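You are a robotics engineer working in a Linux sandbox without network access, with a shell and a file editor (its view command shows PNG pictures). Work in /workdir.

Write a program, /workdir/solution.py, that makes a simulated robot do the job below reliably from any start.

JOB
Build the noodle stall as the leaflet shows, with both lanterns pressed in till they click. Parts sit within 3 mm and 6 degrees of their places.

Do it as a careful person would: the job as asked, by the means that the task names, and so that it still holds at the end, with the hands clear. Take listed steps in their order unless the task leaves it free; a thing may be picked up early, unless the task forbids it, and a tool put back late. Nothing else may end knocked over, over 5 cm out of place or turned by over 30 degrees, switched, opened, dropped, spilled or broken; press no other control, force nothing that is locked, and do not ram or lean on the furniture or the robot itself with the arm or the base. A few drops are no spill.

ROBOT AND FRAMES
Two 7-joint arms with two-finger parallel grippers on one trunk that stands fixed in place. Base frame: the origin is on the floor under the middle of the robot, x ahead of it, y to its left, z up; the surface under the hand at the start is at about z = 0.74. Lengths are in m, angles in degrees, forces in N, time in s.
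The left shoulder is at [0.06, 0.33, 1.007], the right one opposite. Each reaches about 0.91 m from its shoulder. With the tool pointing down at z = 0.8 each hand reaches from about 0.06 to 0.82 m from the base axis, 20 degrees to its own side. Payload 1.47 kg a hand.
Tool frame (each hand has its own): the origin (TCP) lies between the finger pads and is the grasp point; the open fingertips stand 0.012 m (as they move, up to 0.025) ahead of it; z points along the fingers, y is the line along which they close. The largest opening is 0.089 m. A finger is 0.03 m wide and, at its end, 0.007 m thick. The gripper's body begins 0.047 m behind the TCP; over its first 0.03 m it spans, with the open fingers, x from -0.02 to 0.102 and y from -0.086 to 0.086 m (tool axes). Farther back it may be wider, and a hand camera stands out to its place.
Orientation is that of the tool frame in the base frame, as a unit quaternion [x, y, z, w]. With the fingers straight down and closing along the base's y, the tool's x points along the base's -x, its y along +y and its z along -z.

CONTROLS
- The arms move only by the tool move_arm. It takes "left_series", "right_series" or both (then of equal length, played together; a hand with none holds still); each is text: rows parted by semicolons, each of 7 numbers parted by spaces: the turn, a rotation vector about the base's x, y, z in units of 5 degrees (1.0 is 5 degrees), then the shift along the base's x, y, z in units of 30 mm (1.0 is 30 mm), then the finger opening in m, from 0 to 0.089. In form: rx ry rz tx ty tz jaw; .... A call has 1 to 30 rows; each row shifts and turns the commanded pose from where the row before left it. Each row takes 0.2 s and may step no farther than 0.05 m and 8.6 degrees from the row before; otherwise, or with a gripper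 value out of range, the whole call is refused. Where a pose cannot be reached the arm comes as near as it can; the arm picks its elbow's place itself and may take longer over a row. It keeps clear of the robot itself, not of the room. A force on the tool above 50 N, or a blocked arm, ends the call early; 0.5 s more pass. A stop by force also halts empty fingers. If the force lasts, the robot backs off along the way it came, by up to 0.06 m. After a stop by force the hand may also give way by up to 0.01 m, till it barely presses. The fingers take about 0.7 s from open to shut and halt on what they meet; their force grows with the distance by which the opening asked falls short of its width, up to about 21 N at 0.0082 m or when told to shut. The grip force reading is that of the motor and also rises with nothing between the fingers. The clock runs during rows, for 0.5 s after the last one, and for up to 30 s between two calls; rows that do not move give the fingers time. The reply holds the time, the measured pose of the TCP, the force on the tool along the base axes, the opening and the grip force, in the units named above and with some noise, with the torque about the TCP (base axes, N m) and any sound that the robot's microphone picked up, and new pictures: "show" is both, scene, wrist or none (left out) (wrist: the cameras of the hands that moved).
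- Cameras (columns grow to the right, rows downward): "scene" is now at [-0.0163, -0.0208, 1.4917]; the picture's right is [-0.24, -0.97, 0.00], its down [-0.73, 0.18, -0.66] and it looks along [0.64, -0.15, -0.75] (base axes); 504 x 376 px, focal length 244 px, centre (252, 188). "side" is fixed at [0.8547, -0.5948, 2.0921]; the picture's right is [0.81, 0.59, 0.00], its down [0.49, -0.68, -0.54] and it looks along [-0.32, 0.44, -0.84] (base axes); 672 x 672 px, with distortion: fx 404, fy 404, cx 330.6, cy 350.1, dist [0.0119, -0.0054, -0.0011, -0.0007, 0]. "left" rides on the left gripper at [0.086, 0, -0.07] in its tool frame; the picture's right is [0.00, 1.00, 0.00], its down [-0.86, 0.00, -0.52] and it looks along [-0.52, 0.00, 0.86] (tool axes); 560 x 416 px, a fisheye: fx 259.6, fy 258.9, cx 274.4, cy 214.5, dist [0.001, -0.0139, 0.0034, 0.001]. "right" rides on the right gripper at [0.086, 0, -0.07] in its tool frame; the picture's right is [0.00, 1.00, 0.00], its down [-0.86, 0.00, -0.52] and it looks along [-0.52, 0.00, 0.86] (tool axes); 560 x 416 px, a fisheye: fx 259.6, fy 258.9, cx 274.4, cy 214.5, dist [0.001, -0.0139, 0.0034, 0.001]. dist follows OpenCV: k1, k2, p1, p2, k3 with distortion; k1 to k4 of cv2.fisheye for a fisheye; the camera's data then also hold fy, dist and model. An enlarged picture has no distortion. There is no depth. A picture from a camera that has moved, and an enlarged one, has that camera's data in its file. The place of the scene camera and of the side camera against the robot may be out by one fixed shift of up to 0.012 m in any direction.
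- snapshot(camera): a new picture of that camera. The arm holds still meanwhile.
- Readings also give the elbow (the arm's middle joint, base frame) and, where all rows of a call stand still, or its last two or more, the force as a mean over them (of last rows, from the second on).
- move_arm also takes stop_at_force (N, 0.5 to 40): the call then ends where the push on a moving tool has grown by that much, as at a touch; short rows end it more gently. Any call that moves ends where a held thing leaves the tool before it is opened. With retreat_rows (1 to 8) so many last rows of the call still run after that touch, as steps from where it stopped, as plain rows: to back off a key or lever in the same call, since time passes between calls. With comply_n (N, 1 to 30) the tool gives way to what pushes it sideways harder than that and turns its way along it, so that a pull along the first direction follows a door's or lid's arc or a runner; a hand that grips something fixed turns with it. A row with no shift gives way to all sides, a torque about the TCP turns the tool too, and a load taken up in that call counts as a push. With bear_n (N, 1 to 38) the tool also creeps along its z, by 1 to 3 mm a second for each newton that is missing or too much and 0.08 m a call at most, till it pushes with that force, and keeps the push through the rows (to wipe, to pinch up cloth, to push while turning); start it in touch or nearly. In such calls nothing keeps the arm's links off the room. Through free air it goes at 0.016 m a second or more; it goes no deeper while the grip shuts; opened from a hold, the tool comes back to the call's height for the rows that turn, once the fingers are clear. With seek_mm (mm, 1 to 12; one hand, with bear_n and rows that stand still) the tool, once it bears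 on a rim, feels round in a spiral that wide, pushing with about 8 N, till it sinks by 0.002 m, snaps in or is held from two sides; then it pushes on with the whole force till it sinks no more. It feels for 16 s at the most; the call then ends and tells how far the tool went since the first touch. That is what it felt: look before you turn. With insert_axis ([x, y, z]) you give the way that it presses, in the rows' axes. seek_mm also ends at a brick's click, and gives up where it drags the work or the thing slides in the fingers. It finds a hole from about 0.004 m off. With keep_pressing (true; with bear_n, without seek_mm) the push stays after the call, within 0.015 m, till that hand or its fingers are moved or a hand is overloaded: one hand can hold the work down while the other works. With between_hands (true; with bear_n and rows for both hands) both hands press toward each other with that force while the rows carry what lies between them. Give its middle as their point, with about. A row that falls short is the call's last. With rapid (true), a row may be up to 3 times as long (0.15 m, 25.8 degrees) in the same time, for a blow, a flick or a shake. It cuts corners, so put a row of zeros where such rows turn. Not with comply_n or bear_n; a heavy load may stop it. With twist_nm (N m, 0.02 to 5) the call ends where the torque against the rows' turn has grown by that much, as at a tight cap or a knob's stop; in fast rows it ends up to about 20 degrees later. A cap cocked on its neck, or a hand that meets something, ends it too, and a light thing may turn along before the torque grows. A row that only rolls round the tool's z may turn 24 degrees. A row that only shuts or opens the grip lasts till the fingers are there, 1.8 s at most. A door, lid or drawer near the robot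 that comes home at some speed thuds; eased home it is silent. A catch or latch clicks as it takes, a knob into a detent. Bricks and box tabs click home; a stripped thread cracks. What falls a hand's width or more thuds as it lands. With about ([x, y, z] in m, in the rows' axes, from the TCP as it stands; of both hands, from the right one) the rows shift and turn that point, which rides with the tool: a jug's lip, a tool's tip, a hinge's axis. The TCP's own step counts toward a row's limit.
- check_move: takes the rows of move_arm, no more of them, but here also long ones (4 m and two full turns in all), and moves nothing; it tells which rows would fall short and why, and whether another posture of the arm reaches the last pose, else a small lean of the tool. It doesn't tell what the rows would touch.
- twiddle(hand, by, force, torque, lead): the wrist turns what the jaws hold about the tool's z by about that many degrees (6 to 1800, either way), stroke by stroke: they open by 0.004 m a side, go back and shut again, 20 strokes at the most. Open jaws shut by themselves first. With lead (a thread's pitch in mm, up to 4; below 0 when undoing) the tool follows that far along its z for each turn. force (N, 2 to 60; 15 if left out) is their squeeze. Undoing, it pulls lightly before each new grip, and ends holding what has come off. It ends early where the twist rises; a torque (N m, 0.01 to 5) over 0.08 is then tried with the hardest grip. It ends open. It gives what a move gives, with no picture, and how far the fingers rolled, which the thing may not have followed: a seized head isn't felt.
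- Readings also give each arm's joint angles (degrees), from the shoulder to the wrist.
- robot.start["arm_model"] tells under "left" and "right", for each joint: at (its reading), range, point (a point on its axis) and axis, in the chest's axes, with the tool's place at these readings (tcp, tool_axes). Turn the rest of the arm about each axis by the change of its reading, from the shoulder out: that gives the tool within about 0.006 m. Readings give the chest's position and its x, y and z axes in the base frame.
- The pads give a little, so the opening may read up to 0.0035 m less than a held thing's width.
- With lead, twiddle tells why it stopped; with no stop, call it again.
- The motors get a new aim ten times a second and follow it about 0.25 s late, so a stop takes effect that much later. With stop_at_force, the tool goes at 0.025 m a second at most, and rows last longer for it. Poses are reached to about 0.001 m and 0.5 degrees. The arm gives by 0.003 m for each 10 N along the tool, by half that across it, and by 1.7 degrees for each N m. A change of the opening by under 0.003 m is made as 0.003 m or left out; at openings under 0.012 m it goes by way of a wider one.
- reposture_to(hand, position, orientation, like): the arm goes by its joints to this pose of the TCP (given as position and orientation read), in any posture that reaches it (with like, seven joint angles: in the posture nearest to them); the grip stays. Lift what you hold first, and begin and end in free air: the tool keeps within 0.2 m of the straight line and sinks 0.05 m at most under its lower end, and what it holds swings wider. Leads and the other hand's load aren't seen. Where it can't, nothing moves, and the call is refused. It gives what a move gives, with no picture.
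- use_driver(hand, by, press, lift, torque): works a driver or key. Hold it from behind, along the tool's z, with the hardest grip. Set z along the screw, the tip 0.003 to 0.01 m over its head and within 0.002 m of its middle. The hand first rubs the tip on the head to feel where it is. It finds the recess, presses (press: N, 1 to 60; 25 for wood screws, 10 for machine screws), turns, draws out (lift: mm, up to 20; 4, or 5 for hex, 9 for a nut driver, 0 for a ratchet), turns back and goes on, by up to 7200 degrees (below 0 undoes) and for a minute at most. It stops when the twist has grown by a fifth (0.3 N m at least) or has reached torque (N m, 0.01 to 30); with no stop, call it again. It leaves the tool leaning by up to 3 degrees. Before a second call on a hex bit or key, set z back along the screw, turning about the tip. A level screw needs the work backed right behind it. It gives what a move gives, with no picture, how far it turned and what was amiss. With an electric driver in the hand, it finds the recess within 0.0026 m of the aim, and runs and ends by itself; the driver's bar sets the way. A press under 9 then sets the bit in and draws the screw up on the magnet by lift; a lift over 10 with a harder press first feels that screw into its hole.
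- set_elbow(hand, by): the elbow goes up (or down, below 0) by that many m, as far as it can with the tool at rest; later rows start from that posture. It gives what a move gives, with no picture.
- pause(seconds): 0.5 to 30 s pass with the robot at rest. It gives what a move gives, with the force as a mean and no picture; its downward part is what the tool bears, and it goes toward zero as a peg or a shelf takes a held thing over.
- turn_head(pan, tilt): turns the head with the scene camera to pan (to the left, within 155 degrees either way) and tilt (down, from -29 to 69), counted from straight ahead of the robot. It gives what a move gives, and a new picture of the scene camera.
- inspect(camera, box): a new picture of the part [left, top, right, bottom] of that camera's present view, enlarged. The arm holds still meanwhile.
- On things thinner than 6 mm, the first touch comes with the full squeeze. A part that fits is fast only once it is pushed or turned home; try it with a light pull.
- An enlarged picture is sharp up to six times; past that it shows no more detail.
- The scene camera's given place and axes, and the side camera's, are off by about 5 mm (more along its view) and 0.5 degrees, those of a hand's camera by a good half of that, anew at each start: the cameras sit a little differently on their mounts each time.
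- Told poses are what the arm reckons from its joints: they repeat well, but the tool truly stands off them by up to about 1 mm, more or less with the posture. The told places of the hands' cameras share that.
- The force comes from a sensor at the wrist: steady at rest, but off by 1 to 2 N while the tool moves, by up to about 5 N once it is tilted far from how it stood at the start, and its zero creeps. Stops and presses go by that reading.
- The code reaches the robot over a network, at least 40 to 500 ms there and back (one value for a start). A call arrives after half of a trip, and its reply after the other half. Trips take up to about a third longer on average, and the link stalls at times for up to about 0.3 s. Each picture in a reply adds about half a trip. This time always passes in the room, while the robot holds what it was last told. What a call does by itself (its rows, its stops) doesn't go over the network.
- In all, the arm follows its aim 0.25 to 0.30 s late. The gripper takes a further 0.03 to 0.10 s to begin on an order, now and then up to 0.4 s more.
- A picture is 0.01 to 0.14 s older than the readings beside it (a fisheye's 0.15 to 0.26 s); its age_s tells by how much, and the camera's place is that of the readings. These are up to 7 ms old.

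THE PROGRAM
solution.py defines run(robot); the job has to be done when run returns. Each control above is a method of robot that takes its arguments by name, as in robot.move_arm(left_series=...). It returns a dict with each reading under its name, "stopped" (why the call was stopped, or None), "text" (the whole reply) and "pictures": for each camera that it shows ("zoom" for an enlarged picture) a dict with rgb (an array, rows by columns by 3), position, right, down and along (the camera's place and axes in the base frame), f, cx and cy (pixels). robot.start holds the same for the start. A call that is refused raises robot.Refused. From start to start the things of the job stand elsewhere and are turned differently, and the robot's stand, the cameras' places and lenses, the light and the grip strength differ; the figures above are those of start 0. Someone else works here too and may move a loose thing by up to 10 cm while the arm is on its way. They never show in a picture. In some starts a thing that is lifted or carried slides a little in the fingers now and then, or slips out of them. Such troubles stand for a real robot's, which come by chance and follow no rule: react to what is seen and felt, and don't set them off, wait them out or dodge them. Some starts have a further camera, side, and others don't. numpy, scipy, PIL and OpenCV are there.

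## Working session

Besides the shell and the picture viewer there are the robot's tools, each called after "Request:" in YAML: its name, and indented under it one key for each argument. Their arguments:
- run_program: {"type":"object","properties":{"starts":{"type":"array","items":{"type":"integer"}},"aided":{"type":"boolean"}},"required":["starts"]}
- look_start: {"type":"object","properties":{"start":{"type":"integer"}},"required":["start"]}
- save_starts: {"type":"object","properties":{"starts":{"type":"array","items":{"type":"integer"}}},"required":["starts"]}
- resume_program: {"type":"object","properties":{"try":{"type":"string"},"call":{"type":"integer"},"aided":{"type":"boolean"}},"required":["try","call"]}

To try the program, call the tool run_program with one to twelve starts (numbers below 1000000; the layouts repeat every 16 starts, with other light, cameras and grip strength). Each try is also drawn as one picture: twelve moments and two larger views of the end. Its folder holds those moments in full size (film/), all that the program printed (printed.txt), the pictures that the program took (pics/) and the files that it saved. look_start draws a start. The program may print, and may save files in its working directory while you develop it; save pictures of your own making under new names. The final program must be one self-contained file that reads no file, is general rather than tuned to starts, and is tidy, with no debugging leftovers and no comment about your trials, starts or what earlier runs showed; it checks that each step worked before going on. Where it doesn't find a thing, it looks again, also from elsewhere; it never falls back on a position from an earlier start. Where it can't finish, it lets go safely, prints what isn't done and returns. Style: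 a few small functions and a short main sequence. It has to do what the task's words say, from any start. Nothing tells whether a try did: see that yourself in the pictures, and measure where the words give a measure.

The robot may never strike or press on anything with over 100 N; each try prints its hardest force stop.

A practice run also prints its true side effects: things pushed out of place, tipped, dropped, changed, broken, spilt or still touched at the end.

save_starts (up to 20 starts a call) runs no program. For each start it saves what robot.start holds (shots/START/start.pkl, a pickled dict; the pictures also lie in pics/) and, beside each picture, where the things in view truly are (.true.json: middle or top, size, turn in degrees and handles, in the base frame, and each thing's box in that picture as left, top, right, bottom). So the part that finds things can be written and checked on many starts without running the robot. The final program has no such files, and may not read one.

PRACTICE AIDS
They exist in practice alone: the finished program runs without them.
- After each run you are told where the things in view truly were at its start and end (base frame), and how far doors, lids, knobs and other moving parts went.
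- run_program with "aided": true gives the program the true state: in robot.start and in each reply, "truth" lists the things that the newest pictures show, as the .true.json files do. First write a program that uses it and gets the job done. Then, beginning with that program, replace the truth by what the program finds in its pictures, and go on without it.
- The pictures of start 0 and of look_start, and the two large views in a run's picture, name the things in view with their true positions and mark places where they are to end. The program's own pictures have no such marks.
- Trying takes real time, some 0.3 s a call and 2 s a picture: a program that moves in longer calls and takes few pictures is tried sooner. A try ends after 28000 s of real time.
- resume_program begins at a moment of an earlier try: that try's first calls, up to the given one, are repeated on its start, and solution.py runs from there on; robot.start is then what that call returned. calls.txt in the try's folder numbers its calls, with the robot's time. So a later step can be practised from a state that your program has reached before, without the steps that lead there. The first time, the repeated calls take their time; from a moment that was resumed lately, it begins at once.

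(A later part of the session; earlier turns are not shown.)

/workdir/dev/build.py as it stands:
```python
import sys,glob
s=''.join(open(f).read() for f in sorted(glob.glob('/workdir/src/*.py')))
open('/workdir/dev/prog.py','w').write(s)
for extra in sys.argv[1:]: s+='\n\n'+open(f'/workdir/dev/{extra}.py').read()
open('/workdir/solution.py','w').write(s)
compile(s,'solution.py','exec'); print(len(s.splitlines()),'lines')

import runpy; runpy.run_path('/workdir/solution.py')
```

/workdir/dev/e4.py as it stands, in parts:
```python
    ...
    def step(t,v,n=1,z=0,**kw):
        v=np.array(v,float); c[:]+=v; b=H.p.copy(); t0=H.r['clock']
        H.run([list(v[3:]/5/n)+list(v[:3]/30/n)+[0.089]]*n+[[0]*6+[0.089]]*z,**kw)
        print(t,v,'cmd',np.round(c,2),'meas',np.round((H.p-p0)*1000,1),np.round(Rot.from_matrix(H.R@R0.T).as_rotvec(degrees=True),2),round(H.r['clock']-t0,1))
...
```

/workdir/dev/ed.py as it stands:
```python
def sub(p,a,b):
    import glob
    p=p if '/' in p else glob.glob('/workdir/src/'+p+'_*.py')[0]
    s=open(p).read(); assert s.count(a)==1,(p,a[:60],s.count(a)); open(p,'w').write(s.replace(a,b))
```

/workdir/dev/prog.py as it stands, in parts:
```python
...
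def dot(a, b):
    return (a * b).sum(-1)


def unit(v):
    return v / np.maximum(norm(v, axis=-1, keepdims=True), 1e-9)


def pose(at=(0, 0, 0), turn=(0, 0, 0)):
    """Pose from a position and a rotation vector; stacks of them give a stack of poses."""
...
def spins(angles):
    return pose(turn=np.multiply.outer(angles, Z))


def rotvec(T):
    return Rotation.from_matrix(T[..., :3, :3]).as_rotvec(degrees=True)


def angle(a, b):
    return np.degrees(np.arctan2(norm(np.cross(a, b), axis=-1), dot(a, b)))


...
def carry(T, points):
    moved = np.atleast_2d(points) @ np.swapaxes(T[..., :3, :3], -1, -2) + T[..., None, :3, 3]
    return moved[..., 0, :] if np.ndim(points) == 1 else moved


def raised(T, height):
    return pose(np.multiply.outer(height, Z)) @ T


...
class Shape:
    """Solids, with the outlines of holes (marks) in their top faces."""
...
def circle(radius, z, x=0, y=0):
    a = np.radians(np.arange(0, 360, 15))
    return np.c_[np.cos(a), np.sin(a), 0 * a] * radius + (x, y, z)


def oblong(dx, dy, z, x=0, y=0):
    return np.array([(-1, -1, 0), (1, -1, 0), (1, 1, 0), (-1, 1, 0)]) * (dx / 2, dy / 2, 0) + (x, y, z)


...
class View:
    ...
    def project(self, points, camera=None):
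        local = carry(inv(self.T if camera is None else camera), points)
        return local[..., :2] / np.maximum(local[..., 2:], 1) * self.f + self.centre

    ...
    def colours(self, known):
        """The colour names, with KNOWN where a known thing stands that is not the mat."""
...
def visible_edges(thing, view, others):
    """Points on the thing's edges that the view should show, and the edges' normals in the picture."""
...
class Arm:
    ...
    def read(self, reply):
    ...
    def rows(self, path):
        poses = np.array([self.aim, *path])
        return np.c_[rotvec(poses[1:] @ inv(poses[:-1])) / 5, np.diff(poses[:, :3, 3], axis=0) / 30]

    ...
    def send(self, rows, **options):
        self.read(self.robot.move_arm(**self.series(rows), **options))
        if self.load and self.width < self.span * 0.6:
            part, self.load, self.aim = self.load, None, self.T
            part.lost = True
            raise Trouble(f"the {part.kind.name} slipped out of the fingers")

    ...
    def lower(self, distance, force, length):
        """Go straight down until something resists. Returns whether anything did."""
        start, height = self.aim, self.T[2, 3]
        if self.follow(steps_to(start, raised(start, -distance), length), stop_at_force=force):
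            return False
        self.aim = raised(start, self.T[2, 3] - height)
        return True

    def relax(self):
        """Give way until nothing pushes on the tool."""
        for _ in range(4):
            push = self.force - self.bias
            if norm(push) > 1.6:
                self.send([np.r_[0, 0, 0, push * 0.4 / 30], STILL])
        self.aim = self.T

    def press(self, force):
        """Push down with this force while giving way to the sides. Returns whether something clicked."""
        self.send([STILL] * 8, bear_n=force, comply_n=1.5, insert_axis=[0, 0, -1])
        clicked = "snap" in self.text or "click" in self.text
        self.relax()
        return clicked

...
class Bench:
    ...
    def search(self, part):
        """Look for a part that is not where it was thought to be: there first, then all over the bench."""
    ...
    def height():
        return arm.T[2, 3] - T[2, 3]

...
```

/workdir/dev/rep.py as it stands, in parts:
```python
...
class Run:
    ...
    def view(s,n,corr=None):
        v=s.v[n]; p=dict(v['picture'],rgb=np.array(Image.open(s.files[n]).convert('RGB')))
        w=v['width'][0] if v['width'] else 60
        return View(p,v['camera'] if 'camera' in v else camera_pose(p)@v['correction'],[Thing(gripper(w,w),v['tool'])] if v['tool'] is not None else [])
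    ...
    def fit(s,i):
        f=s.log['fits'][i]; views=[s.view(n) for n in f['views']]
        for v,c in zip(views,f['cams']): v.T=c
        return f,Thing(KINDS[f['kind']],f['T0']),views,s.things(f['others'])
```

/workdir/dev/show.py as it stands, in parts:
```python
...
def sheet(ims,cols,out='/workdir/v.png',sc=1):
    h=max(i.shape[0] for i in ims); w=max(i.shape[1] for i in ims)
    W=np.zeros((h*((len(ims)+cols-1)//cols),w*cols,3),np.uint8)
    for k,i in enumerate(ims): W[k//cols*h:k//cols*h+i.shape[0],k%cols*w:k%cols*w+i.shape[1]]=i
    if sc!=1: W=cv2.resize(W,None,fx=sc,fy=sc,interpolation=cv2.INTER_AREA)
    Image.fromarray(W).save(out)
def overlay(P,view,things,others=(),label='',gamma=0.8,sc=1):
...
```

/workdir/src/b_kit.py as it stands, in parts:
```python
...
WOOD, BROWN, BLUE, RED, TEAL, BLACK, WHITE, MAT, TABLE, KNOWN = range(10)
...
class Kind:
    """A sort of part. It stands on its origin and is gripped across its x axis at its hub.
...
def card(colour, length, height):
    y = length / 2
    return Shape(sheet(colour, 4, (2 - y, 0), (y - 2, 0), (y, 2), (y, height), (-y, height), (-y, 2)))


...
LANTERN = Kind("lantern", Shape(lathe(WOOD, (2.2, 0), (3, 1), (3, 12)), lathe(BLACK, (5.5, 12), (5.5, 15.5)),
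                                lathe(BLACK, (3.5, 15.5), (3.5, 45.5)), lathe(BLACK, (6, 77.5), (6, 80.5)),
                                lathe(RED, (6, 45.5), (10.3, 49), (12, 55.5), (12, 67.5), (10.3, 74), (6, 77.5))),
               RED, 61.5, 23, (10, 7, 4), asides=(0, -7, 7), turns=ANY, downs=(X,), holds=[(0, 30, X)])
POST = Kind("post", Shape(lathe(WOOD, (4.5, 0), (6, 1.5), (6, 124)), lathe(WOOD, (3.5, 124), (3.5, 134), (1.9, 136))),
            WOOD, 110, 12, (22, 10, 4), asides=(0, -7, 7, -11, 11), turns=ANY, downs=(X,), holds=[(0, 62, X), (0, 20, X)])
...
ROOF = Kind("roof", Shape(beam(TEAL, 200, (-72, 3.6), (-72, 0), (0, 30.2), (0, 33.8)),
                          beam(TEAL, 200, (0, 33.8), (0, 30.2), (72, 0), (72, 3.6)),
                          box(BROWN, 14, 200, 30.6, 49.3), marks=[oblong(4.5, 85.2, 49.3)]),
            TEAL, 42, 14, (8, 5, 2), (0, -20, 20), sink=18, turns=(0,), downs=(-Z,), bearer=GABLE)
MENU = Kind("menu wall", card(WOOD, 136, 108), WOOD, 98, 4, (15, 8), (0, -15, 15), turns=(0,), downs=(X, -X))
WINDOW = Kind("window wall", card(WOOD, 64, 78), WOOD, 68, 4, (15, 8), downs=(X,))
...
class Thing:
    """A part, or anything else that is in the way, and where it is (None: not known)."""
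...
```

View /workdir/v.png

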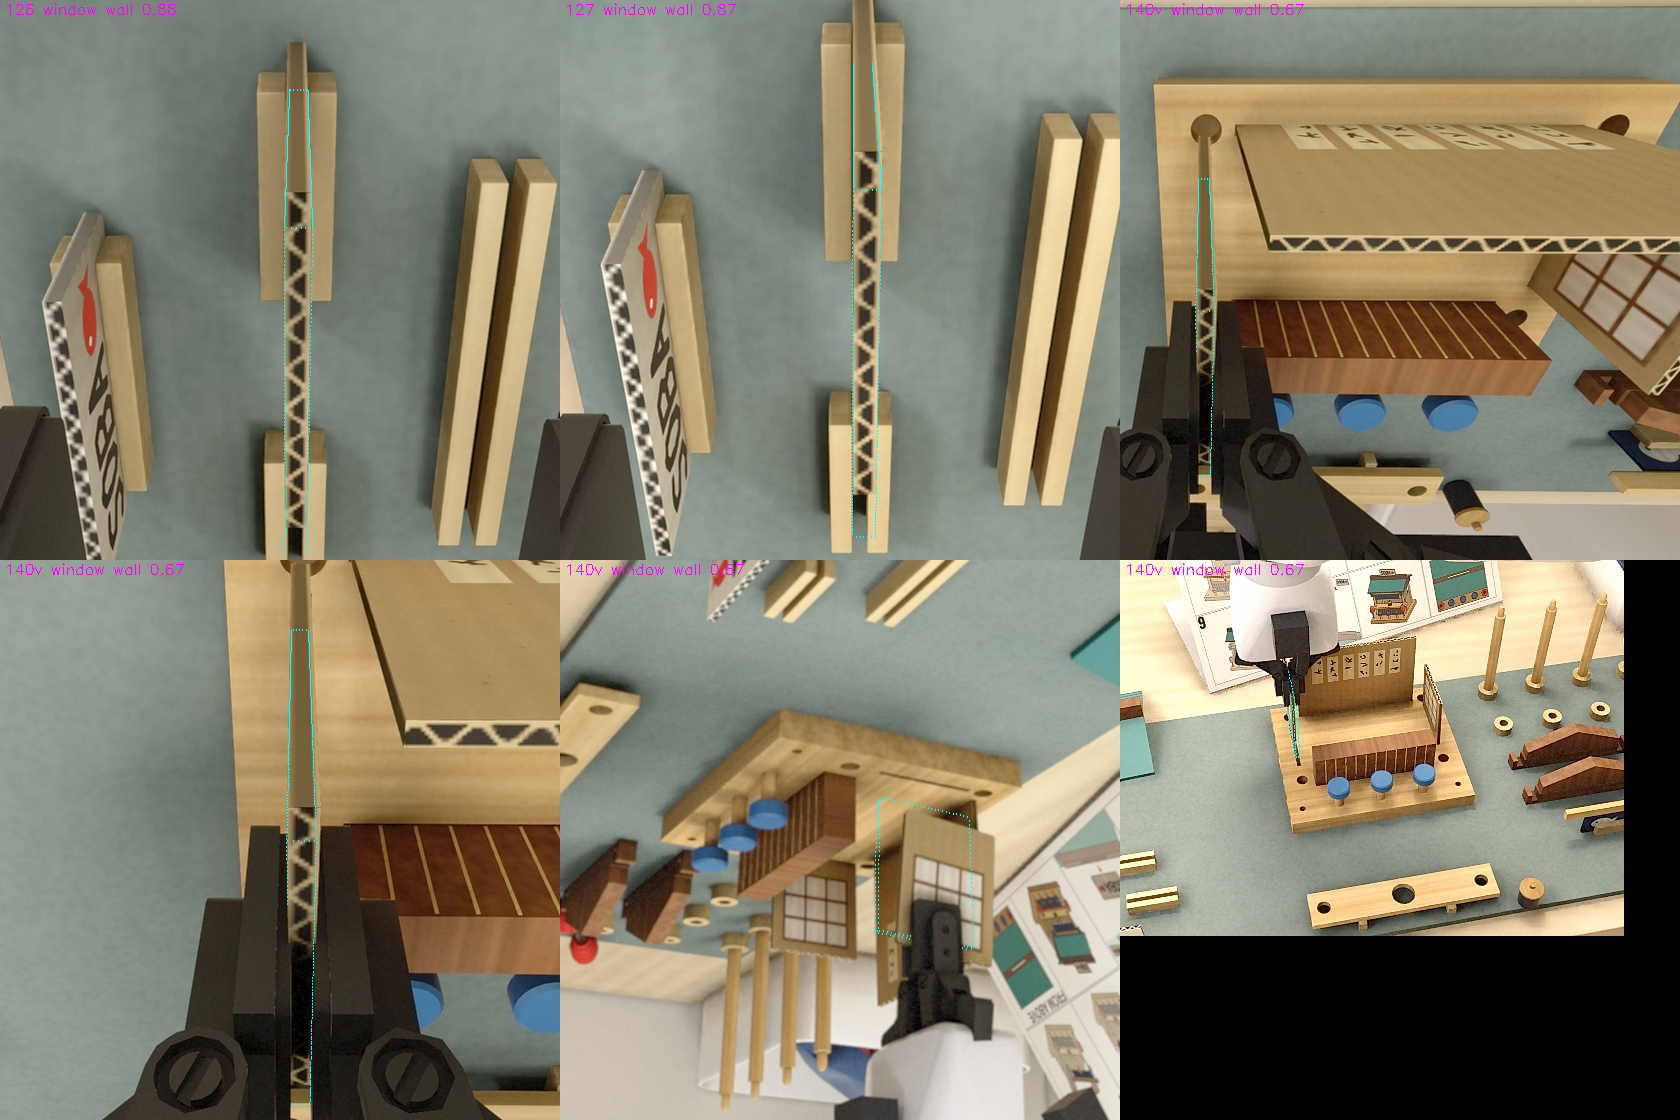

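```bash
cd /workdir/dev; awk '/STEP gable/{f++} /STEP curtain/{exit} f>=1{print}' ../runs/024_start22/debug.txt | grep -v "relax\|joints" | cut -c1-150 | head -64
```

```text
[2247|1259] STEP gable beam [  0.  80. 112.] tilt 0.0 yaw 90.0
[2256|1262]   fit#597 gable beam [484] 0.95 moved [ 0.1 -0.5  0.4] [-0.6 -0.4 -0.3]
[2267|1269]     shut right 14.0 [ -59.5 -224.8   29.6] tilt 0.2 yaw -89.6 roll 85 f [-0.4 -2.2  1.5]
[2276|1276]   fit#601 gable beam [485, 486, 487, 488] 0.74 moved [-0.2 -0.2  0.6] [ 0.   0.  -0.1]
[2276|1276]   fit#603 gable beam [485, 486, 487, 488] 0.74 moved [-0.2 -0.2  0.6] [-0.   0.  -0.1]
[2276|1276]   fit#605 gable beam [485, 486, 487, 488] 0.74 moved [-0.2 -0.2  0.6] [-0.  -0.  -0.1]
[2276|1276]   sight foot [ 0.67  0.16 26.22] rot [-0.34 -0.01 -0.44] | seat [0. 0. 0.]
[2289|1281]     lower 21.0 F6: went 6.5 hit True f [-0.4 -2.1  0.9] [  0.2  80.2 122.2] tilt 0.1 yaw 90.1
[2294|1284]     press (7,) went [-1.1 -0.5 -2.2] f [-0.4 -2.   2.1] [ -1.9  80.  120. ] tilt 1.2 yaw 90.1
[2296|1289]   fit#610 gable beam [489, 490, 491, 492] 0.70 moved [0.4 0.1 1.6] [-0.3  2.9  0. ]
[2296|1289]   fit#611 gable beam [489, 490, 491, 492] 0.64 moved [-0.2  0.1 -0.6] [ 0.1 -0.4 -0.2]
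[2296|1289]   fit#612 gable beam [489, 490, 491, 492] 0.70 moved [0.4 0.1 1.6] [-0.2  2.9  0.1]
[2296|1289]   fit#614 gable beam [489, 490, 491, 492] 0.71 moved [0.4 0.1 1.7] [-0.1  2.9  0. ]
[2296|1289]   sight foot [-2.28  0.32 21.19] rot [0.04 3.82 0.32] | seat [0. 0. 0.]
[2306|1294]     lower 21.0 F6: went 4.8 hit True f [-0.2 -2.1  1.7] [ -0.2  81.1 124.2] tilt 0.6 yaw 90.4
[2313|1298]     press (7,) went [-0.9 -0.4 -0.5] f [-0.1 -2.5  1.9] [ -1.6  80.9 123.7] tilt 1.3 yaw 90.4
[2330|1299]     !  | the right tool went since the first touch: [-0.0024, -0.005, -0.0052]
[2333|1301]     seek (5, 6) went [-2.6  -4.61 -5.29] f [-0.2 -2.2  2.2] [ -4.2  76.3 118.4] tilt 1.3 yaw 90.4
[2335|1306]   fit#619 gable beam [493, 494, 495, 496] 0.85 moved [ 0.9  0.6 -0.2] [ 0.4  4.7 -0. ]
[2335|1306]   sight foot [-6.31 -3.5  19.96] rot [0.76 5.75 0.5 ] | seat [0. 0. 0.]
[2346|1311]     lower 21.0 F6: went 6.5 hit True f [-0.4 -2.2  2. ] [ -0.7  80.9 122.4] tilt 0.4 yaw 89.9
[2352|1315]     press (7,) went [-0.6 -1.1 -0.8] f [-0.3 -2.2  1.2] [ -2.1  79.4 121.6] tilt 1.4 yaw 90.0
[2354|1320]   sight foot [-2.06 -0.47 20.51] rot [-0.36  2.63 -0.05] | seat [0. 0. 0.]
[2364|1325]     lower 21.0 F6: went 4.6 hit True f [-0.5 -2.4  2.2] [  1.2  80.3 123.9] tilt 0.2 yaw 90.0
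[2369|1328]     press (7,) went [-0.8 -0.7 -0.2] f [-0.2 -2.2  2.2] [  0.4  79.7 123.7] tilt 0.1 yaw 89.9
[2387|1329]     !  | the right tool went since the first touch: [0.0024, 0.0048, 0.0]
[2390|1331]     seek (5, 6) went [2.6  4.   0.19] f [-0.5 -2.2  2.1] [  3.   83.7 123.9] tilt 0.1 yaw 89.9
[2391|1336]   sight foot [ 3.01  3.43 19.75] rot [ 0.11 -0.09 -0.08] | seat [0. 0. 0.]
[2403|1341]     lower 21.0 F6: went 6.4 hit True f [-0.3 -2.2  1.2] [  0.7  80.2 123. ] tilt 0.3 yaw 89.9
[2408|1344]     press (7,) went [-0.6 -0.6 -1.5] f [-0.5 -2.9  2.5] [ -0.8  79.7 121.5] tilt 1.4 yaw 89.9
[2410|1349]   sight foot [-1.25 -0.41 19.88] rot [ 0.34  1.91 -0.06] | seat [0. 0. 0.]
[2422|1354]     lower 21.0 F6: went 6.7 hit True f [-0.1 -2.5  2.5] [  0.7  81.3 122.7] tilt 0.3 yaw 89.9
[2427|1357]     press (7,) went [-0.3 -0.9 -0.6] f [-0.5 -2.3  2.3] [ -0.   80.6 122. ] tilt 0.9 yaw 90.3
[2444|1358]     !  | the right tool went since the first touch: [0.0052, -0.0016, -0.0049]
[2447|1360]     seek (5, 6) went [ 3.91 -2.1  -4.79] f [-0.6 -2.6  2.8] [  2.5  78.4 117.2] tilt 2.6 yaw 90.4
[2449|1361]   TROUBLE the gable beam does not go in
[2462|1367]     lower 15.7 F6: went 15.9 hit False f [-0.5 -2.5  1.1] [ -59.9 -226.2  -11. ] tilt 0.4 yaw -0.3
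[2465|1368]     lower 12.0 F4: went 3.7 hit True f [-0.7 -2.6  2.3] [ -59.7 -226.2  -14.7] tilt 0.6 yaw -0.4
[2487|1375]   find#28 gable beam 509 [ -60.5 -224.8  -18.4] tilt 0.3 yaw -0.5
[2493|1377]       off by [ 1.2  -1.4   0.12] [-7.9, 8.1, 1.4, 129.7, -0.4, 41.9, 84.5]
[2501|1382]     shut right 14.0 [ -60.  -224.5   28.7] tilt 0.6 yaw -90.5 roll 85 f [-0.1 -2.7  1.6]
[2510|1389]   sight foot [ 0.03  0.64 26.81] rot [-0.07  0.22 -0.7 ] | seat [0. 0. 0.]
[2522|1394]     lower 21.0 F6: went 7.5 hit True f [-0.2 -2.6  2.1] [ -0.7  80.  121.4] tilt 0.2 yaw 90.2
[2527|1397]     press (7,) went [ 0.  -1.  -0.6] f [-0.1 -2.4  2.4] [ -1.3  79.2 120.8] tilt 1.0 yaw 90.1
[2528|1402]   fit#649 gable beam [515, 516, 517, 518] 0.79 moved [ 0.2 -0.2  0.2] [0.2 2.  0.1]
[2528|1402]   sight foot [-2.06 -0.44 20.43] rot [0.39 2.93 0.19] | seat [0. 0. 0.]
[2540|1407]     lower 21.0 F6: went 6.4 hit True f [-0.3 -2.6  1.5] [  0.5  81.7 122.8] tilt 0.5 yaw 90.2
[2543|1409]     press (7,) went [ -0.3  -1.5 -10.1] f [-0.1 -2.4  2.5] [  0.3  79.9 112.7] tilt 0.1 yaw 90.2
[2543|1413]   sight foot [-0.13  0.15  0.79] rot [-0.01  0.66  0.14] | seat [0. 0. 0.]
[2553|1421]   fit#659 gable beam [523, 524, 525, 526] 0.86 moved [-0.9  0.1 -0.5] [-0.1 -0.9  0.1]
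[2553|1421]   DONE gable beam foot [-0.48  0.17  0.26] rot [-0.15 -0.23  0.26]
[2553|1421] STEP gable beam [  0. -80. 112.] tilt 0.0 yaw 90.0
[2562|1424]   fit#660 gable beam [527] 0.95 moved [ 0.2 -0.5 -0.3] [-0.5 -0.8 -0.2]
[2571|1429]     shut right 14.0 [-109.6 -225.5   28.1] tilt 0.5 yaw -89.8 roll 83 f [-0.4 -2.6  1.6]
[2579|1436]   sight foot [-0.26  0.36 26.49] rot [-0.2   0.3  -0.47] | seat [0. 0. 0.]
[2590|1441]     lower 21.0 F6: went 6.5 hit True f [-0.5 -2.1  2.2] [ -0.  -79.8 122.9] tilt 0.5 yaw 90.0
[2597|1445]     press (7,) went [-0.3 -0.8  0.2] f [-0.2 -2.3  1.1] [ -0.6 -80.6 123.1] tilt 0.7 yaw 90.0
[2598|1450]   sight foot [-0.74 -0.11 19.48] rot [0.47 1.74 0.14] | seat [0. 0. 0.]
[2609|1455]     lower 21.0 F6: went 7.4 hit True f [-0.3 -2.5  1.4] [ -0.1 -80.2 122.4] tilt 0.4 yaw 89.6
[2614|1458]     press (7,) went [-0.1  0.1 -9.3] f [ 0.2 -2.5  2.9] [ -0.2 -80.1 113.1] tilt 0.2 yaw 89.6
[2614|1462]   sight foot [-0.33 -0.03  0.95] rot [-0.21  1.13 -0.32] | seat [0. 0. 0.]
[2624|1470]   fit#679 gable beam [540, 541, 542, 543] 0.88 moved [-0.8 -0.  -0.8] [ 0.1 -1.5  0.1]
[2624|1470]   DONE gable beam foot [-0.29  0.    0.14] rot [-0.08 -0.36 -0.26]
```

```bash
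cd /workdir/dev; cat > t22.py <<'E'
from rep import *
r=Run('024_start22'); out=[]
for name,L,H in (('window wall',64,78),('menu wall',136,108),('sign',84,42)):
    c=[]
    for i,f in enumerate(r.log['fits']):
        if f['kind']==name and f['r']>0.7:
            for n,cam in zip(f['views'],f['cams']):
                e=carry(inv(f['T']),cam[:3,3])-(0,0,H/2); c.append((abs(unit(e)[0])/norm(e)**0.5,i,n,np.sign(e[0]),cam))
    for side in (-1,1):
        cs=sorted([x for x in c if x[3]==side],key=lambda x:-x[0])
        if not cs: continue
        for _,i,n,s,cam in cs[:1]:
            v=r.view(n); v.T=cam; T=r.log['fits'][i]['T']; k=440/(L+20)
            ys,zs=np.meshgrid(np.arange(-L/2-10,L/2+10,1/k),np.arange(H+10,-10,-1/k))
            px=v.project(carry(T,np.c_[0*ys.ravel()+2*s,ys.ravel(),zs.ravel()])).reshape(ys.shape+(2,)).astype(np.float32)
            im=cv2.remap(v.rgb,px,None,cv2.INTER_LINEAR).clip(0,255).astype(np.uint8)
            for y in range(-70,71,10): cv2.line(im,(int((y+L/2+10)*k),0),(int((y+L/2+10)*k),14 if y else 24),(255,0,0),1)
            for z in range(0,120,10): cv2.line(im,(0,int((H+10-z)*k)),(14 if z else 24,int((H+10-z)*k)),(255,0,0),1)
            cv2.putText(im,f'{name} {s} {i}',(30,40),0,0.5,(255,0,255)); out.append(im)
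sheet(out,3)
E
python3 t22.py; cat show.py | head -30
```

```text
import numpy as np,cv2
from PIL import Image
LUT=np.array([(230,170,60),(120,60,30),(40,90,255),(255,0,0),(0,200,180),(0,0,0),(255,255,255),(70,110,80),(200,190,160),(255,0,255)],np.uint8)
def sheet(ims,cols,out='/workdir/v.png',sc=1):
    h=max(i.shape[0] for i in ims); w=max(i.shape[1] for i in ims)
    W=np.zeros((h*((len(ims)+cols-1)//cols),w*cols,3),np.uint8)
    for k,i in enumerate(ims): W[k//cols*h:k//cols*h+i.shape[0],k%cols*w:k%cols*w+i.shape[1]]=i
    if sc!=1: W=cv2.resize(W,None,fx=sc,fy=sc,interpolation=cv2.INTER_AREA)
    Image.fromarray(W).save(out)
def overlay(P,view,things,others=(),label='',gamma=0.8,sc=1):
    im=(255*(view.rgb/255)**gamma).astype(np.uint8)
    if sc!=1: im=cv2.resize(im,None,fx=sc,fy=sc,interpolation=cv2.INTER_CUBIC)
    for t in things:
        if t.T is None: continue
        pts,_=P.visible_edges(t,view,[o for o in others if o is not t])
        for u in (view.project(pts)+.5)*sc-.5: im[int(round(u[1])),int(round(u[0]))]=(0,255,255); im[int(round(u[1]))+1,int(round(u[0]))]=(0,255,255)
    cv2.putText(im,label,(4,14),0,.5,(255,0,255))
    return im
```

View /workdir/v.png

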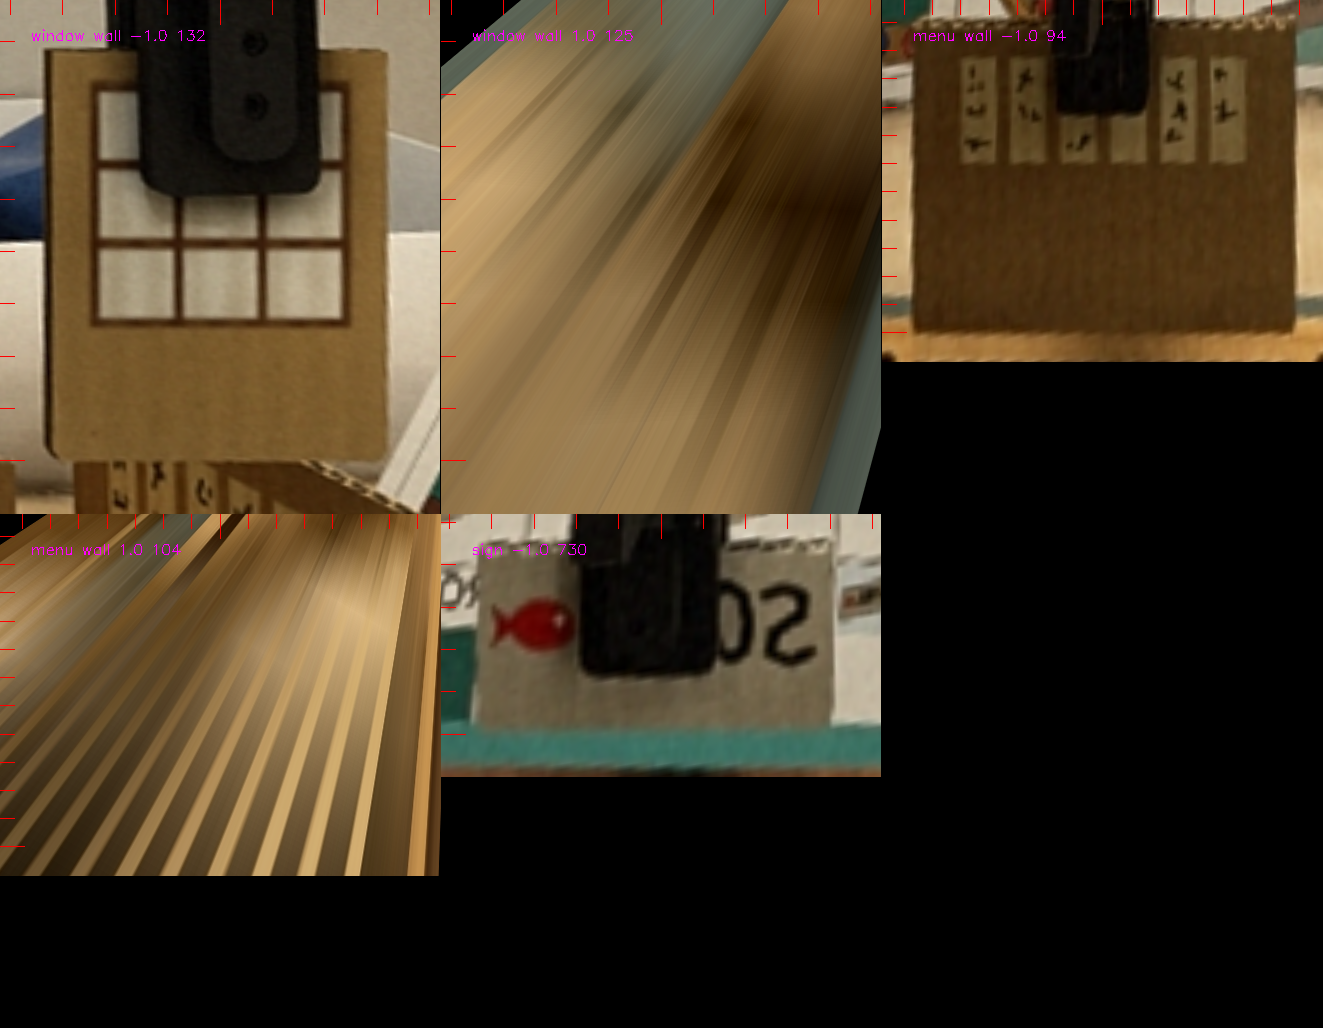

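```bash
cd /workdir/dev; cat > t23.py <<'E'
import glob,re
for d in sorted(glob.glob('/workdir/runs/0[012]*')):
    try: L=open(d+'/debug.txt').read().split('\n')
    except: continue
    n=0; out=[]; fresh=False; step=''
    for l in L:
        if 'STEP' in l: step=l.split('STEP ')[1].split(' [')[0]
        if ' shut ' in l: n+=1; fresh=True; mx=(0,0)
        if 'slipped' in l: out.append(f'#{n} DROP {step}')
        m=re.search(r'fit#\d+ (\D+) \[.*\] (\d\.\d+) moved \[(.*?)\] \[(.*?)\]',l)
        if m and fresh:
            a=sum(float(x)**2 for x in m[3].split())**.5; b=sum(float(x)**2 for x in m[4].split())**.5; mx=max(mx,(a,b))
        if 'sight' in l and fresh:
            fresh=False
            if mx[0]>3 or mx[1]>4: out.append(f'#{n} {step[:6]} {mx[0]:.0f}mm {mx[1]:.0f}d')
    if n>2: print(d.split('/')[-1],n,'lifts',out)
E
python3 t23.py
```

```text
013_start15 4 lifts []
016_start15 7 lifts ['#5 menu w 4mm 1d']
016_start5 5 lifts ['#1 counte 9mm 2d']
017_start15 8 lifts []
018_start15 3 lifts []
022_start15 3 lifts []
023_start16 15 lifts ['#14 DROP lantern', '#15 lanter 4mm 0d']
023_start17 15 lifts ['#14 DROP lantern']
023_start19 22 lifts ['#5 menu w 3mm 2d', '#6 DROP window wall', '#20 curtai 4mm 3d', '#22 sign 3mm 1d']
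024_start20 31 lifts ['#7 window 8mm 1d', '#25 lanter 4mm 3d']
024_start21 24 lifts ['#23 counte 6mm 5d']
024_start22 29 lifts ['#7 window 14mm 1d']
```

```bash
cd /workdir/dev; cat > p.py <<'E'
from ed import sub
# prints
sub('a','''    """Solids, with the outlines of holes (marks) in their top faces."""

    def __init__(self, *solids, marks=()):
        rims = [np.stack([m, np.roll(m, -1, 0), 0 * m + Z, 0 * m - Z], 1) for m in marks]
''','''    """Solids, with the outlines of holes and prints (marks) on their faces, and the prints' colour (ink)."""

    def __init__(self, *solids, marks=(), ink=None):
        facing = [0 * m + 0.9 * unit(np.cross(m, np.roll(m, -1, 0)).sum(0)) for m in marks]
        rims = [np.stack([m, np.roll(m, -1, 0), normal, normal], 1) for m, normal in zip(marks, facing)]
''')
sub('a','''[len(p) for p, _ in skins])
''','''[len(p) for p, _ in skins])
        for mark in marks if ink else ():
            self.colours[((self.skin > mark.min(0) - 0.5) & (self.skin < mark.max(0) + 0.5)).all(1)] = ink
''')
sub('b','''def card(colour, length, height):
    y = length / 2
    return Shape(sheet(colour, 4, (2 - y, 0), (y - 2, 0), (y, 2), (y, height), (-y, height), (-y, 2)))
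''','''def card(colour, length, height, prints, ink=None, sides=(0,)):
    """A piece of card with prints, outlined as (z, y), on its front, which faces -x, or on both sides."""
    y, front = length / 2, pose(-2 * X, -90 * Y)
    return Shape(sheet(colour, 4, (2 - y, 0), (y - 2, 0), (y, 2), (y, height), (-y, height), (-y, 2)),
                 marks=[carry(spins(side) @ front, outline) for outline in prints for side in sides], ink=ink)
''')
sub('b','''MENU = Kind("menu wall", card(WOOD, 136, 108), WOOD, 98, 4, (15, 8), (0, -15, 15), turns=(0,), downs=(X, -X))
WINDOW = Kind("window wall", card(WOOD, 64, 78), WOOD, 68, 4, (15, 8), downs=(X,))
SIGN = Kind("sign", card(WHITE, 84, 42), WHITE, 32, 4, (12, 6), sink=9, turns=(0,), downs=(X, -X), bearer=ROOF)
''','''MENU = Kind("menu wall", card(WOOD, 136, 108, [oblong(37.3, 12.8, 0, 78.4, 17.73 * (i - 2.5)) for i in range(6)]),
            WOOD, 98, 4, (15, 8), (0, -15, 15), turns=(0,), downs=(X, -X))
WINDOW = Kind("window wall", card(WOOD, 64, 78, [oblong(13.5, 14.8, 0, z, y) for z in (33.7, 48.7, 63.7)
                                                 for y in (-15.9, 0, 15.9)], WHITE, (0, 180)),
              WOOD, 68, 4, (15, 8), downs=(X,))
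SIGN = Kind("sign", card(WHITE, 84, 42, [circle(1, 0) * (6, 7.7, 0) + (24, -26.7, 0)], RED),
            WHITE, 32, 4, (12, 6), sink=9, turns=(0,), downs=(X, -X), bearer=ROOF)
''')
sub('c','''    left, right = (dot(edges[:, i], eye - edges[:, 0]) > 0 for i in (2, 3))
    drawn = (left != right) | (left & (dot(edges[:, 2], edges[:, 3]) < 0.85))
''','''    facing = dot(edges[:, 2:], unit(eye - edges[:, :1]))
    drawn = (facing.prod(1) < 0) | (facing.max(1) > 0.2) & (dot(edges[:, 2], edges[:, 3]) < 0.85)
''')
sub('c','''        gain += dot(facing, np.where(seen == shape.colours[::stride], 1, -1 * np.isin(seen, (MAT, TABLE))))
''','''        gain += dot(facing, AGREEMENT[shape.colours[::stride], seen])
''')
sub('c','''           (WHITE, 0.05, -0.05), (MAT, -0.09, -0.14), (TABLE, 0.2, -0.32)]
''','''           (WHITE, 0.05, -0.05), (MAT, -0.09, -0.14), (TABLE, 0.2, -0.32)]

# How far it bears out a model's colour (row) that the picture shows another (column).
AGREEMENT = np.where(np.eye(KNOWN + 1), 1.0, -1.0 * np.isin(range(KNOWN + 1), (MAT, TABLE)))
AGREEMENT[WHITE, TABLE] = 0.5
''')
# plank
sub('b',"sink=20, slide=64,","sink=84,")
sub('b',"sink=12, slide=0,","sink=12,")
sub('b',"self.sink, self.slide, self.bearer = sink, slide, bearer","self.sink, self.bearer = sink, bearer")
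sub('b',"until it is threaded or seated\n    slide     how far it slides down from there\n","until it is seated\n")
sub('e',"self.kind.sink + self.kind.slide","self.kind.sink")
sub('g',"    seat = raised(seat, kind.slide)\n","")
sub('g',"""            if kind.slide:
                arm.lower(kind.slide + 4, 6, 2)
""","")
sub('g',"""    if height() > (3 if kind is LANTERN else 1.5):
        arm.press(7)
    if feel and height() > kind.sink - 2.5:
""","""    for radius in (2, 3):
        if kind.bearer is POST and height() > 1.5:
            arm.wiggle(radius)
            arm.lower(height() + 4, 6, 1)
    if height() > (3 if kind is LANTERN else 1.5):
        arm.press(7)
    if feel and kind.bearer is not POST and height() > kind.sink - 2.5:
""")
sub('d',"""    def grip(self, opening):""","""    def wiggle(self, radius):
        \"\"\"Bear down lightly and go round in circles, so that pegs which can sway find their holes.\"\"\"
        t = np.linspace(0, 1, 29)
        circles = carry(spins(1440 * t), X) * radius * np.minimum(1, 7 * np.minimum(t, 1 - t))[:, None]
        self.send(self.rows(pose(circles[1:]) @ self.aim), bear_n=3, insert_axis=[0, 0, -1])
        self.relax()

    def grip(self, opening):""")
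# blockers that were lost are searched for first
sub('g',"""    for part in spare:
        if part.T is None or part.lost:
            bench.search(part)
""","""    for part in loose:
        if part.T is None or part.lost:
            bench.search(part)
""")
sub('g',"for other in loose if other.T is not None]","for other in loose]")
sub('d',"(np.abs(angle(forearm, axis) - 85) - 45) / 22]","(30 + 15 - angle(forearm, axis)) / 20, (angle(forearm, axis) - 130) / 22]".replace("30 + 15","45"))
sub('d',"np.where(limit > 1, np.inf, limit.clip(0) ** 2)","np.where(limit > 1, np.inf, 2 * limit.clip(0) ** 2)")
E
python3 p.py && python3 build.py debug goon && cat > t24.py <<'E'
from rep import *
r=Run('024_start20')
for i in (106,126,110,131,133,135,140,142,144,167,171):
    f,t,views,others=r.fit(i); s=fit(t,views,others,f['spread'],*f['a'])
    print(i,f['spread'],f"{f['r']:.2f} -> {s:.2f}",(t.hub-carry(f['T0'],t.kind.hub)).round(1),rotvec(t.T@inv(f['T0'])).round(1))
ims=[]
for name,ids in (('024_start20',(110,)),('024_start22',(94,730))):
  r=Run(name)
  for i in ids:
    f,t,views,others=r.fit(i); s=fit(t,views,others,f['spread'],*f['a']); print(f['kind'],f['r'],s)
    ims+=[overlay(P,v,[t],others+[t],gamma=0.7) for v in views[2:]]
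sheet(ims,3,sc=0.8)
E
python3 t24.py
```

```text
1668 lines
106 (3, 3, 0.8, 1.5, 1.5, 4) 0.97 -> 0.97 [-0.  -0.8 -2.3] [ 0.2 -0.   0. ]
126 (3, 3, 0.8, 1.5, 1.5, 4) 0.88 -> 0.88 [-0.9 -6.5 -0.4] [-3.4 -0.3 -0.2]
110 (3, 0.7, 3, 1.5, 4, 1.5) 0.81 -> 0.84 [-0.1  0.8  2. ] [-0.1  0.3 -0. ]
131 (3, 0.7, 3, 1.5, 4, 1.5) 0.64 -> 0.61 [-3.5  0.5  0.3] [-0.1 -1.7  0.5]
133 (7, 0.7, 7, 1.5, 10, 1.5) 0.63 -> 0.61 [-4.9  0.5  0.9] [-0.  -4.7  0.5]
135 [14.   0.7 14.   1.5 20.   1.5] 0.66 -> 0.62 [-5.1  0.5  0.9] [-0.  -5.2  0.5]
140 (3, 0.7, 3, 1.5, 4, 1.5) 0.67 -> 0.61 [ 2.9 -0.3  1.1] [ 0.6 -1.4 -0.5]
142 (7, 0.7, 7, 1.5, 10, 1.5) 0.67 -> 0.63 [-2.6 -0.   1.5] [ 0.  -1.2 -0.1]
144 [14.   0.7 14.   1.5 20.   1.5] 0.68 -> 0.62 [-6.4 -0.1  6.3] [ 0.2 -6.6 -0.3]
167 (3, 0.7, 3, 1.5, 4, 1.5) 0.65 -> 0.59 [-0.2 -0.  -0.9] [ 0.3 -1.8  0.3]
171 [14.   0.7 14.   1.5 20.   1.5] 0.62 -> 0.59 [-0.9  0.3 -6.9] [-0.4 -0.5  0.2]
window wall 0.8122392211404729 0.8411428571428572
menu wall 0.7317813765182186 0.7876386687797148
sign 0.8497652582159625 0.8417818740399385
```

View /workdir/v.png

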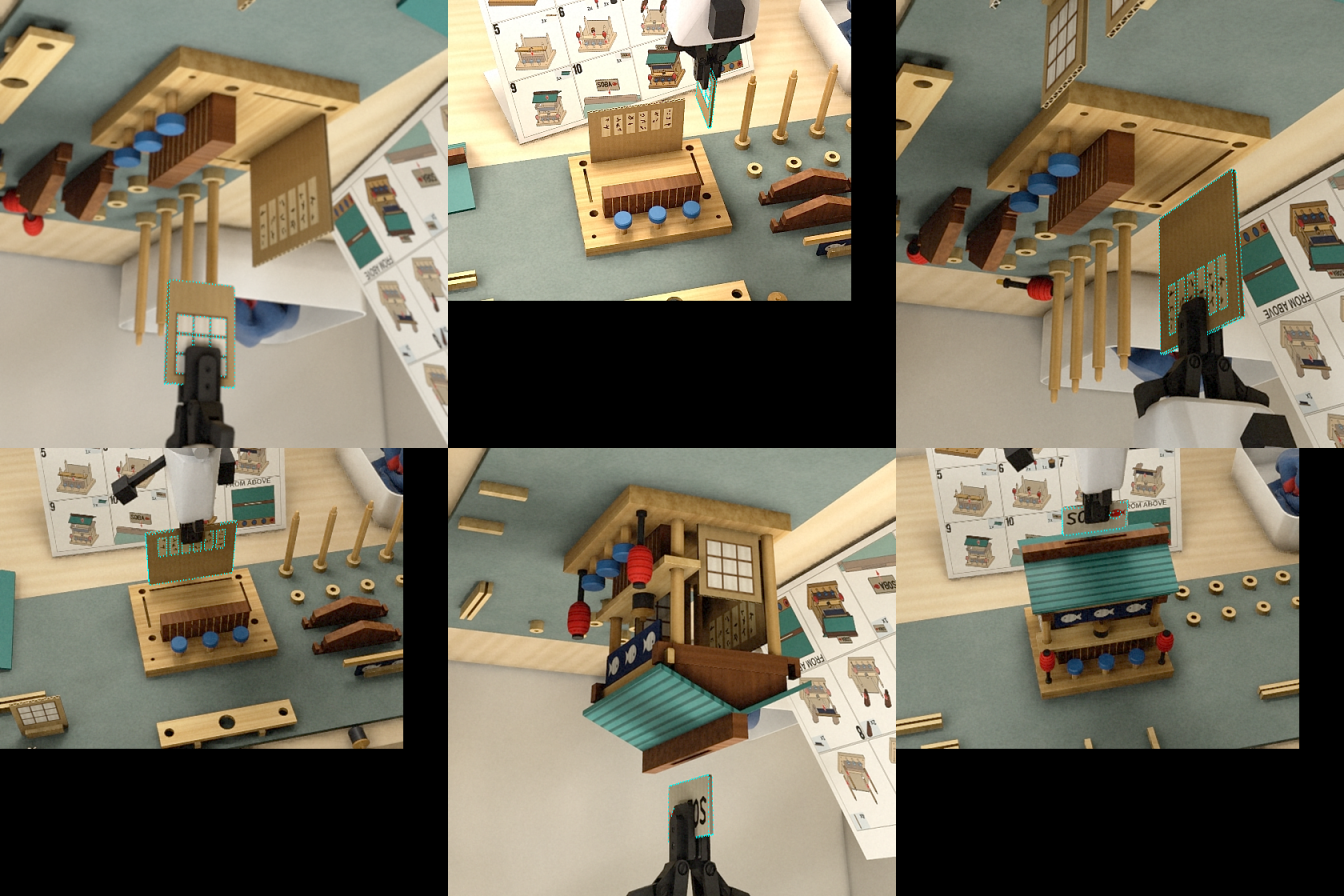

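```bash
cd /workdir/dev; cat > t24.py <<'E'
from rep import *
r=Run('024_start20')
f,t,views,others=r.fit(131); T0=t.T
for dx in range(-6,20,2):
    t.T=pose((dx,0,0))@T0; s=fit(t,views,others,(1,.7,1.5,1,1.5,1),*f['a'])
    print(dx,f'{s:.2f}',(t.hub-carry(T0,t.kind.hub)).round(1),rotvec(t.T@inv(T0)).round(1),[len(visible_edges(t,v,others)[0]) for v in views],[round(fit(Thing(t.kind,t.T),[v],others,(.01,)*6),2) for v in views])
E
python3 t24.py
```

```text
-6 0.61 [-4.6  0.5  0.3] [-0.1 -1.6  0.5] [223, 301, 268, 81] [0.75, 0.73, 0.41, 0.44]
-4 0.61 [-4.1  0.5  0.4] [-0.1 -1.3  0.5] [223, 301, 273, 81] [0.74, 0.72, 0.42, 0.44]
-2 0.58 [-2.8  0.5 -1. ] [-0.2  0.3  0.6] [225, 304, 276, 80] [0.72, 0.72, 0.38, 0.46]
0 0.58 [-1.2  0.6  0.5] [-0.1 -0.1  0.5] [226, 306, 272, 78] [0.73, 0.72, 0.33, 0.45]
2 0.54 [1.  0.6 0.6] [-0.   0.3  0.4] [228, 307, 271, 77] [0.69, 0.63, 0.31, 0.52]
4 0.60 [2.7 0.8 1. ] [ 0.2  0.1 -0.5] [287, 388, 272, 77] [0.75, 0.68, 0.31, 0.83]
6 0.63 [4.8 0.8 0.9] [ 0.1 -0.8 -0.4] [234, 317, 270, 75] [0.75, 0.67, 0.36, 0.85]
8 0.57 [ 8.8  0.8 -0.3] [-0.  -1.2 -0.2] [242, 328, 269, 70] [0.64, 0.65, 0.35, 0.9]
10 0.58 [10.   0.8  1.3] [ 0.  -2.8 -0.3] [247, 335, 267, 69] [0.61, 0.51, 0.57, 0.93]
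12 0.57 [11.1  0.7  0.9] [ 0.1 -0.8 -0.5] [252, 339, 273, 68] [0.55, 0.54, 0.54, 0.91]
14 0.57 [11.2  0.7  1.2] [ 0.1 -1.4 -0.4] [251, 340, 272, 68] [0.55, 0.53, 0.54, 0.94]
16 0.55 [12.6  0.7  0.8] [ 0.2  0.7 -0.5] [326, 440, 278, 70] [0.6, 0.58, 0.44, 0.9]
18 0.52 [14.8  0.7  0.7] [ 0.2  0.8 -0.5] [336, 453, 282, 67] [0.6, 0.59, 0.34, 0.88]
```

```bash
cd /workdir/dev; cat > t24.py <<'E'
from rep import *
r=Run('024_start20')
f,t,views,others=r.fit(131); T0=t.T; h=t.hub
for dx,ro in product((6,9,12),(-6,6)):
    t.T=pose(h+(dx,0,0),ro*Y)@pose(-h)@T0; s=fit(t,views,others,(1,.7,1.5,1,1.5,1),*f['a'])
    print(dx,ro,f'{s:.2f}',(t.hub-carry(T0,t.kind.hub)).round(1),rotvec(t.T@inv(T0)).round(1),[round(fit(Thing(t.kind,t.T),[v],others,(.01,)*6),2) for v in views])
for sp in ((7,.7,7,1.5,10,1.5),(14,.7,14,1.5,20,1.5)):
  for vs in (views[2:],views[1:]):
    t.T=T0; s=fit(t,vs,others,sp,*f['a']); print(sp,len(vs),f'{s:.2f}',(t.hub-carry(T0,t.kind.hub)).round(1),rotvec(t.T@inv(T0)).round(1))
E
python3 t24.py
```

```text
6 -6 0.69 [8.  0.8 1.9] [-0.2 -6.9 -0.1] [0.64, 0.62, 0.76, 0.93]
6 6 0.59 [ 4.2  0.6 -0.6] [ 0.3  5.6 -0.3] [0.74, 0.7, 0.29, 0.63]
9 -6 0.74 [8.8 0.8 2.1] [-0.1 -6.  -0.2] [0.63, 0.64, 0.94, 0.94]
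9 6 0.60 [7.7 0.8 0.9] [ 0.2  6.3 -0.6] [0.77, 0.69, 0.25, 0.83]
12 -6 0.75 [8.8 0.8 2.2] [-0.1 -6.  -0.2] [0.64, 0.64, 0.94, 0.94]
12 6 0.47 [11.5  0.8 -1.2] [ 0.2  7.7 -0.4] [0.64, 0.6, 0.29, 0.83]
(7, 0.7, 7, 1.5, 10, 1.5) 2 0.81 [ 9.7 -0.6  1. ] [-2.7 -7.6 -0.2]
(7, 0.7, 7, 1.5, 10, 1.5) 3 0.57 [-4.9  0.5  0.9] [-0.  -5.   0.5]
(14, 0.7, 14, 1.5, 20, 1.5) 2 0.93 [9.2 0.1 2.2] [ 0.6 -5.6 -0.4]
(14, 0.7, 14, 1.5, 20, 1.5) 3 0.79 [8.8 0.7 2.1] [-0.1 -6.1 -0.2]
```

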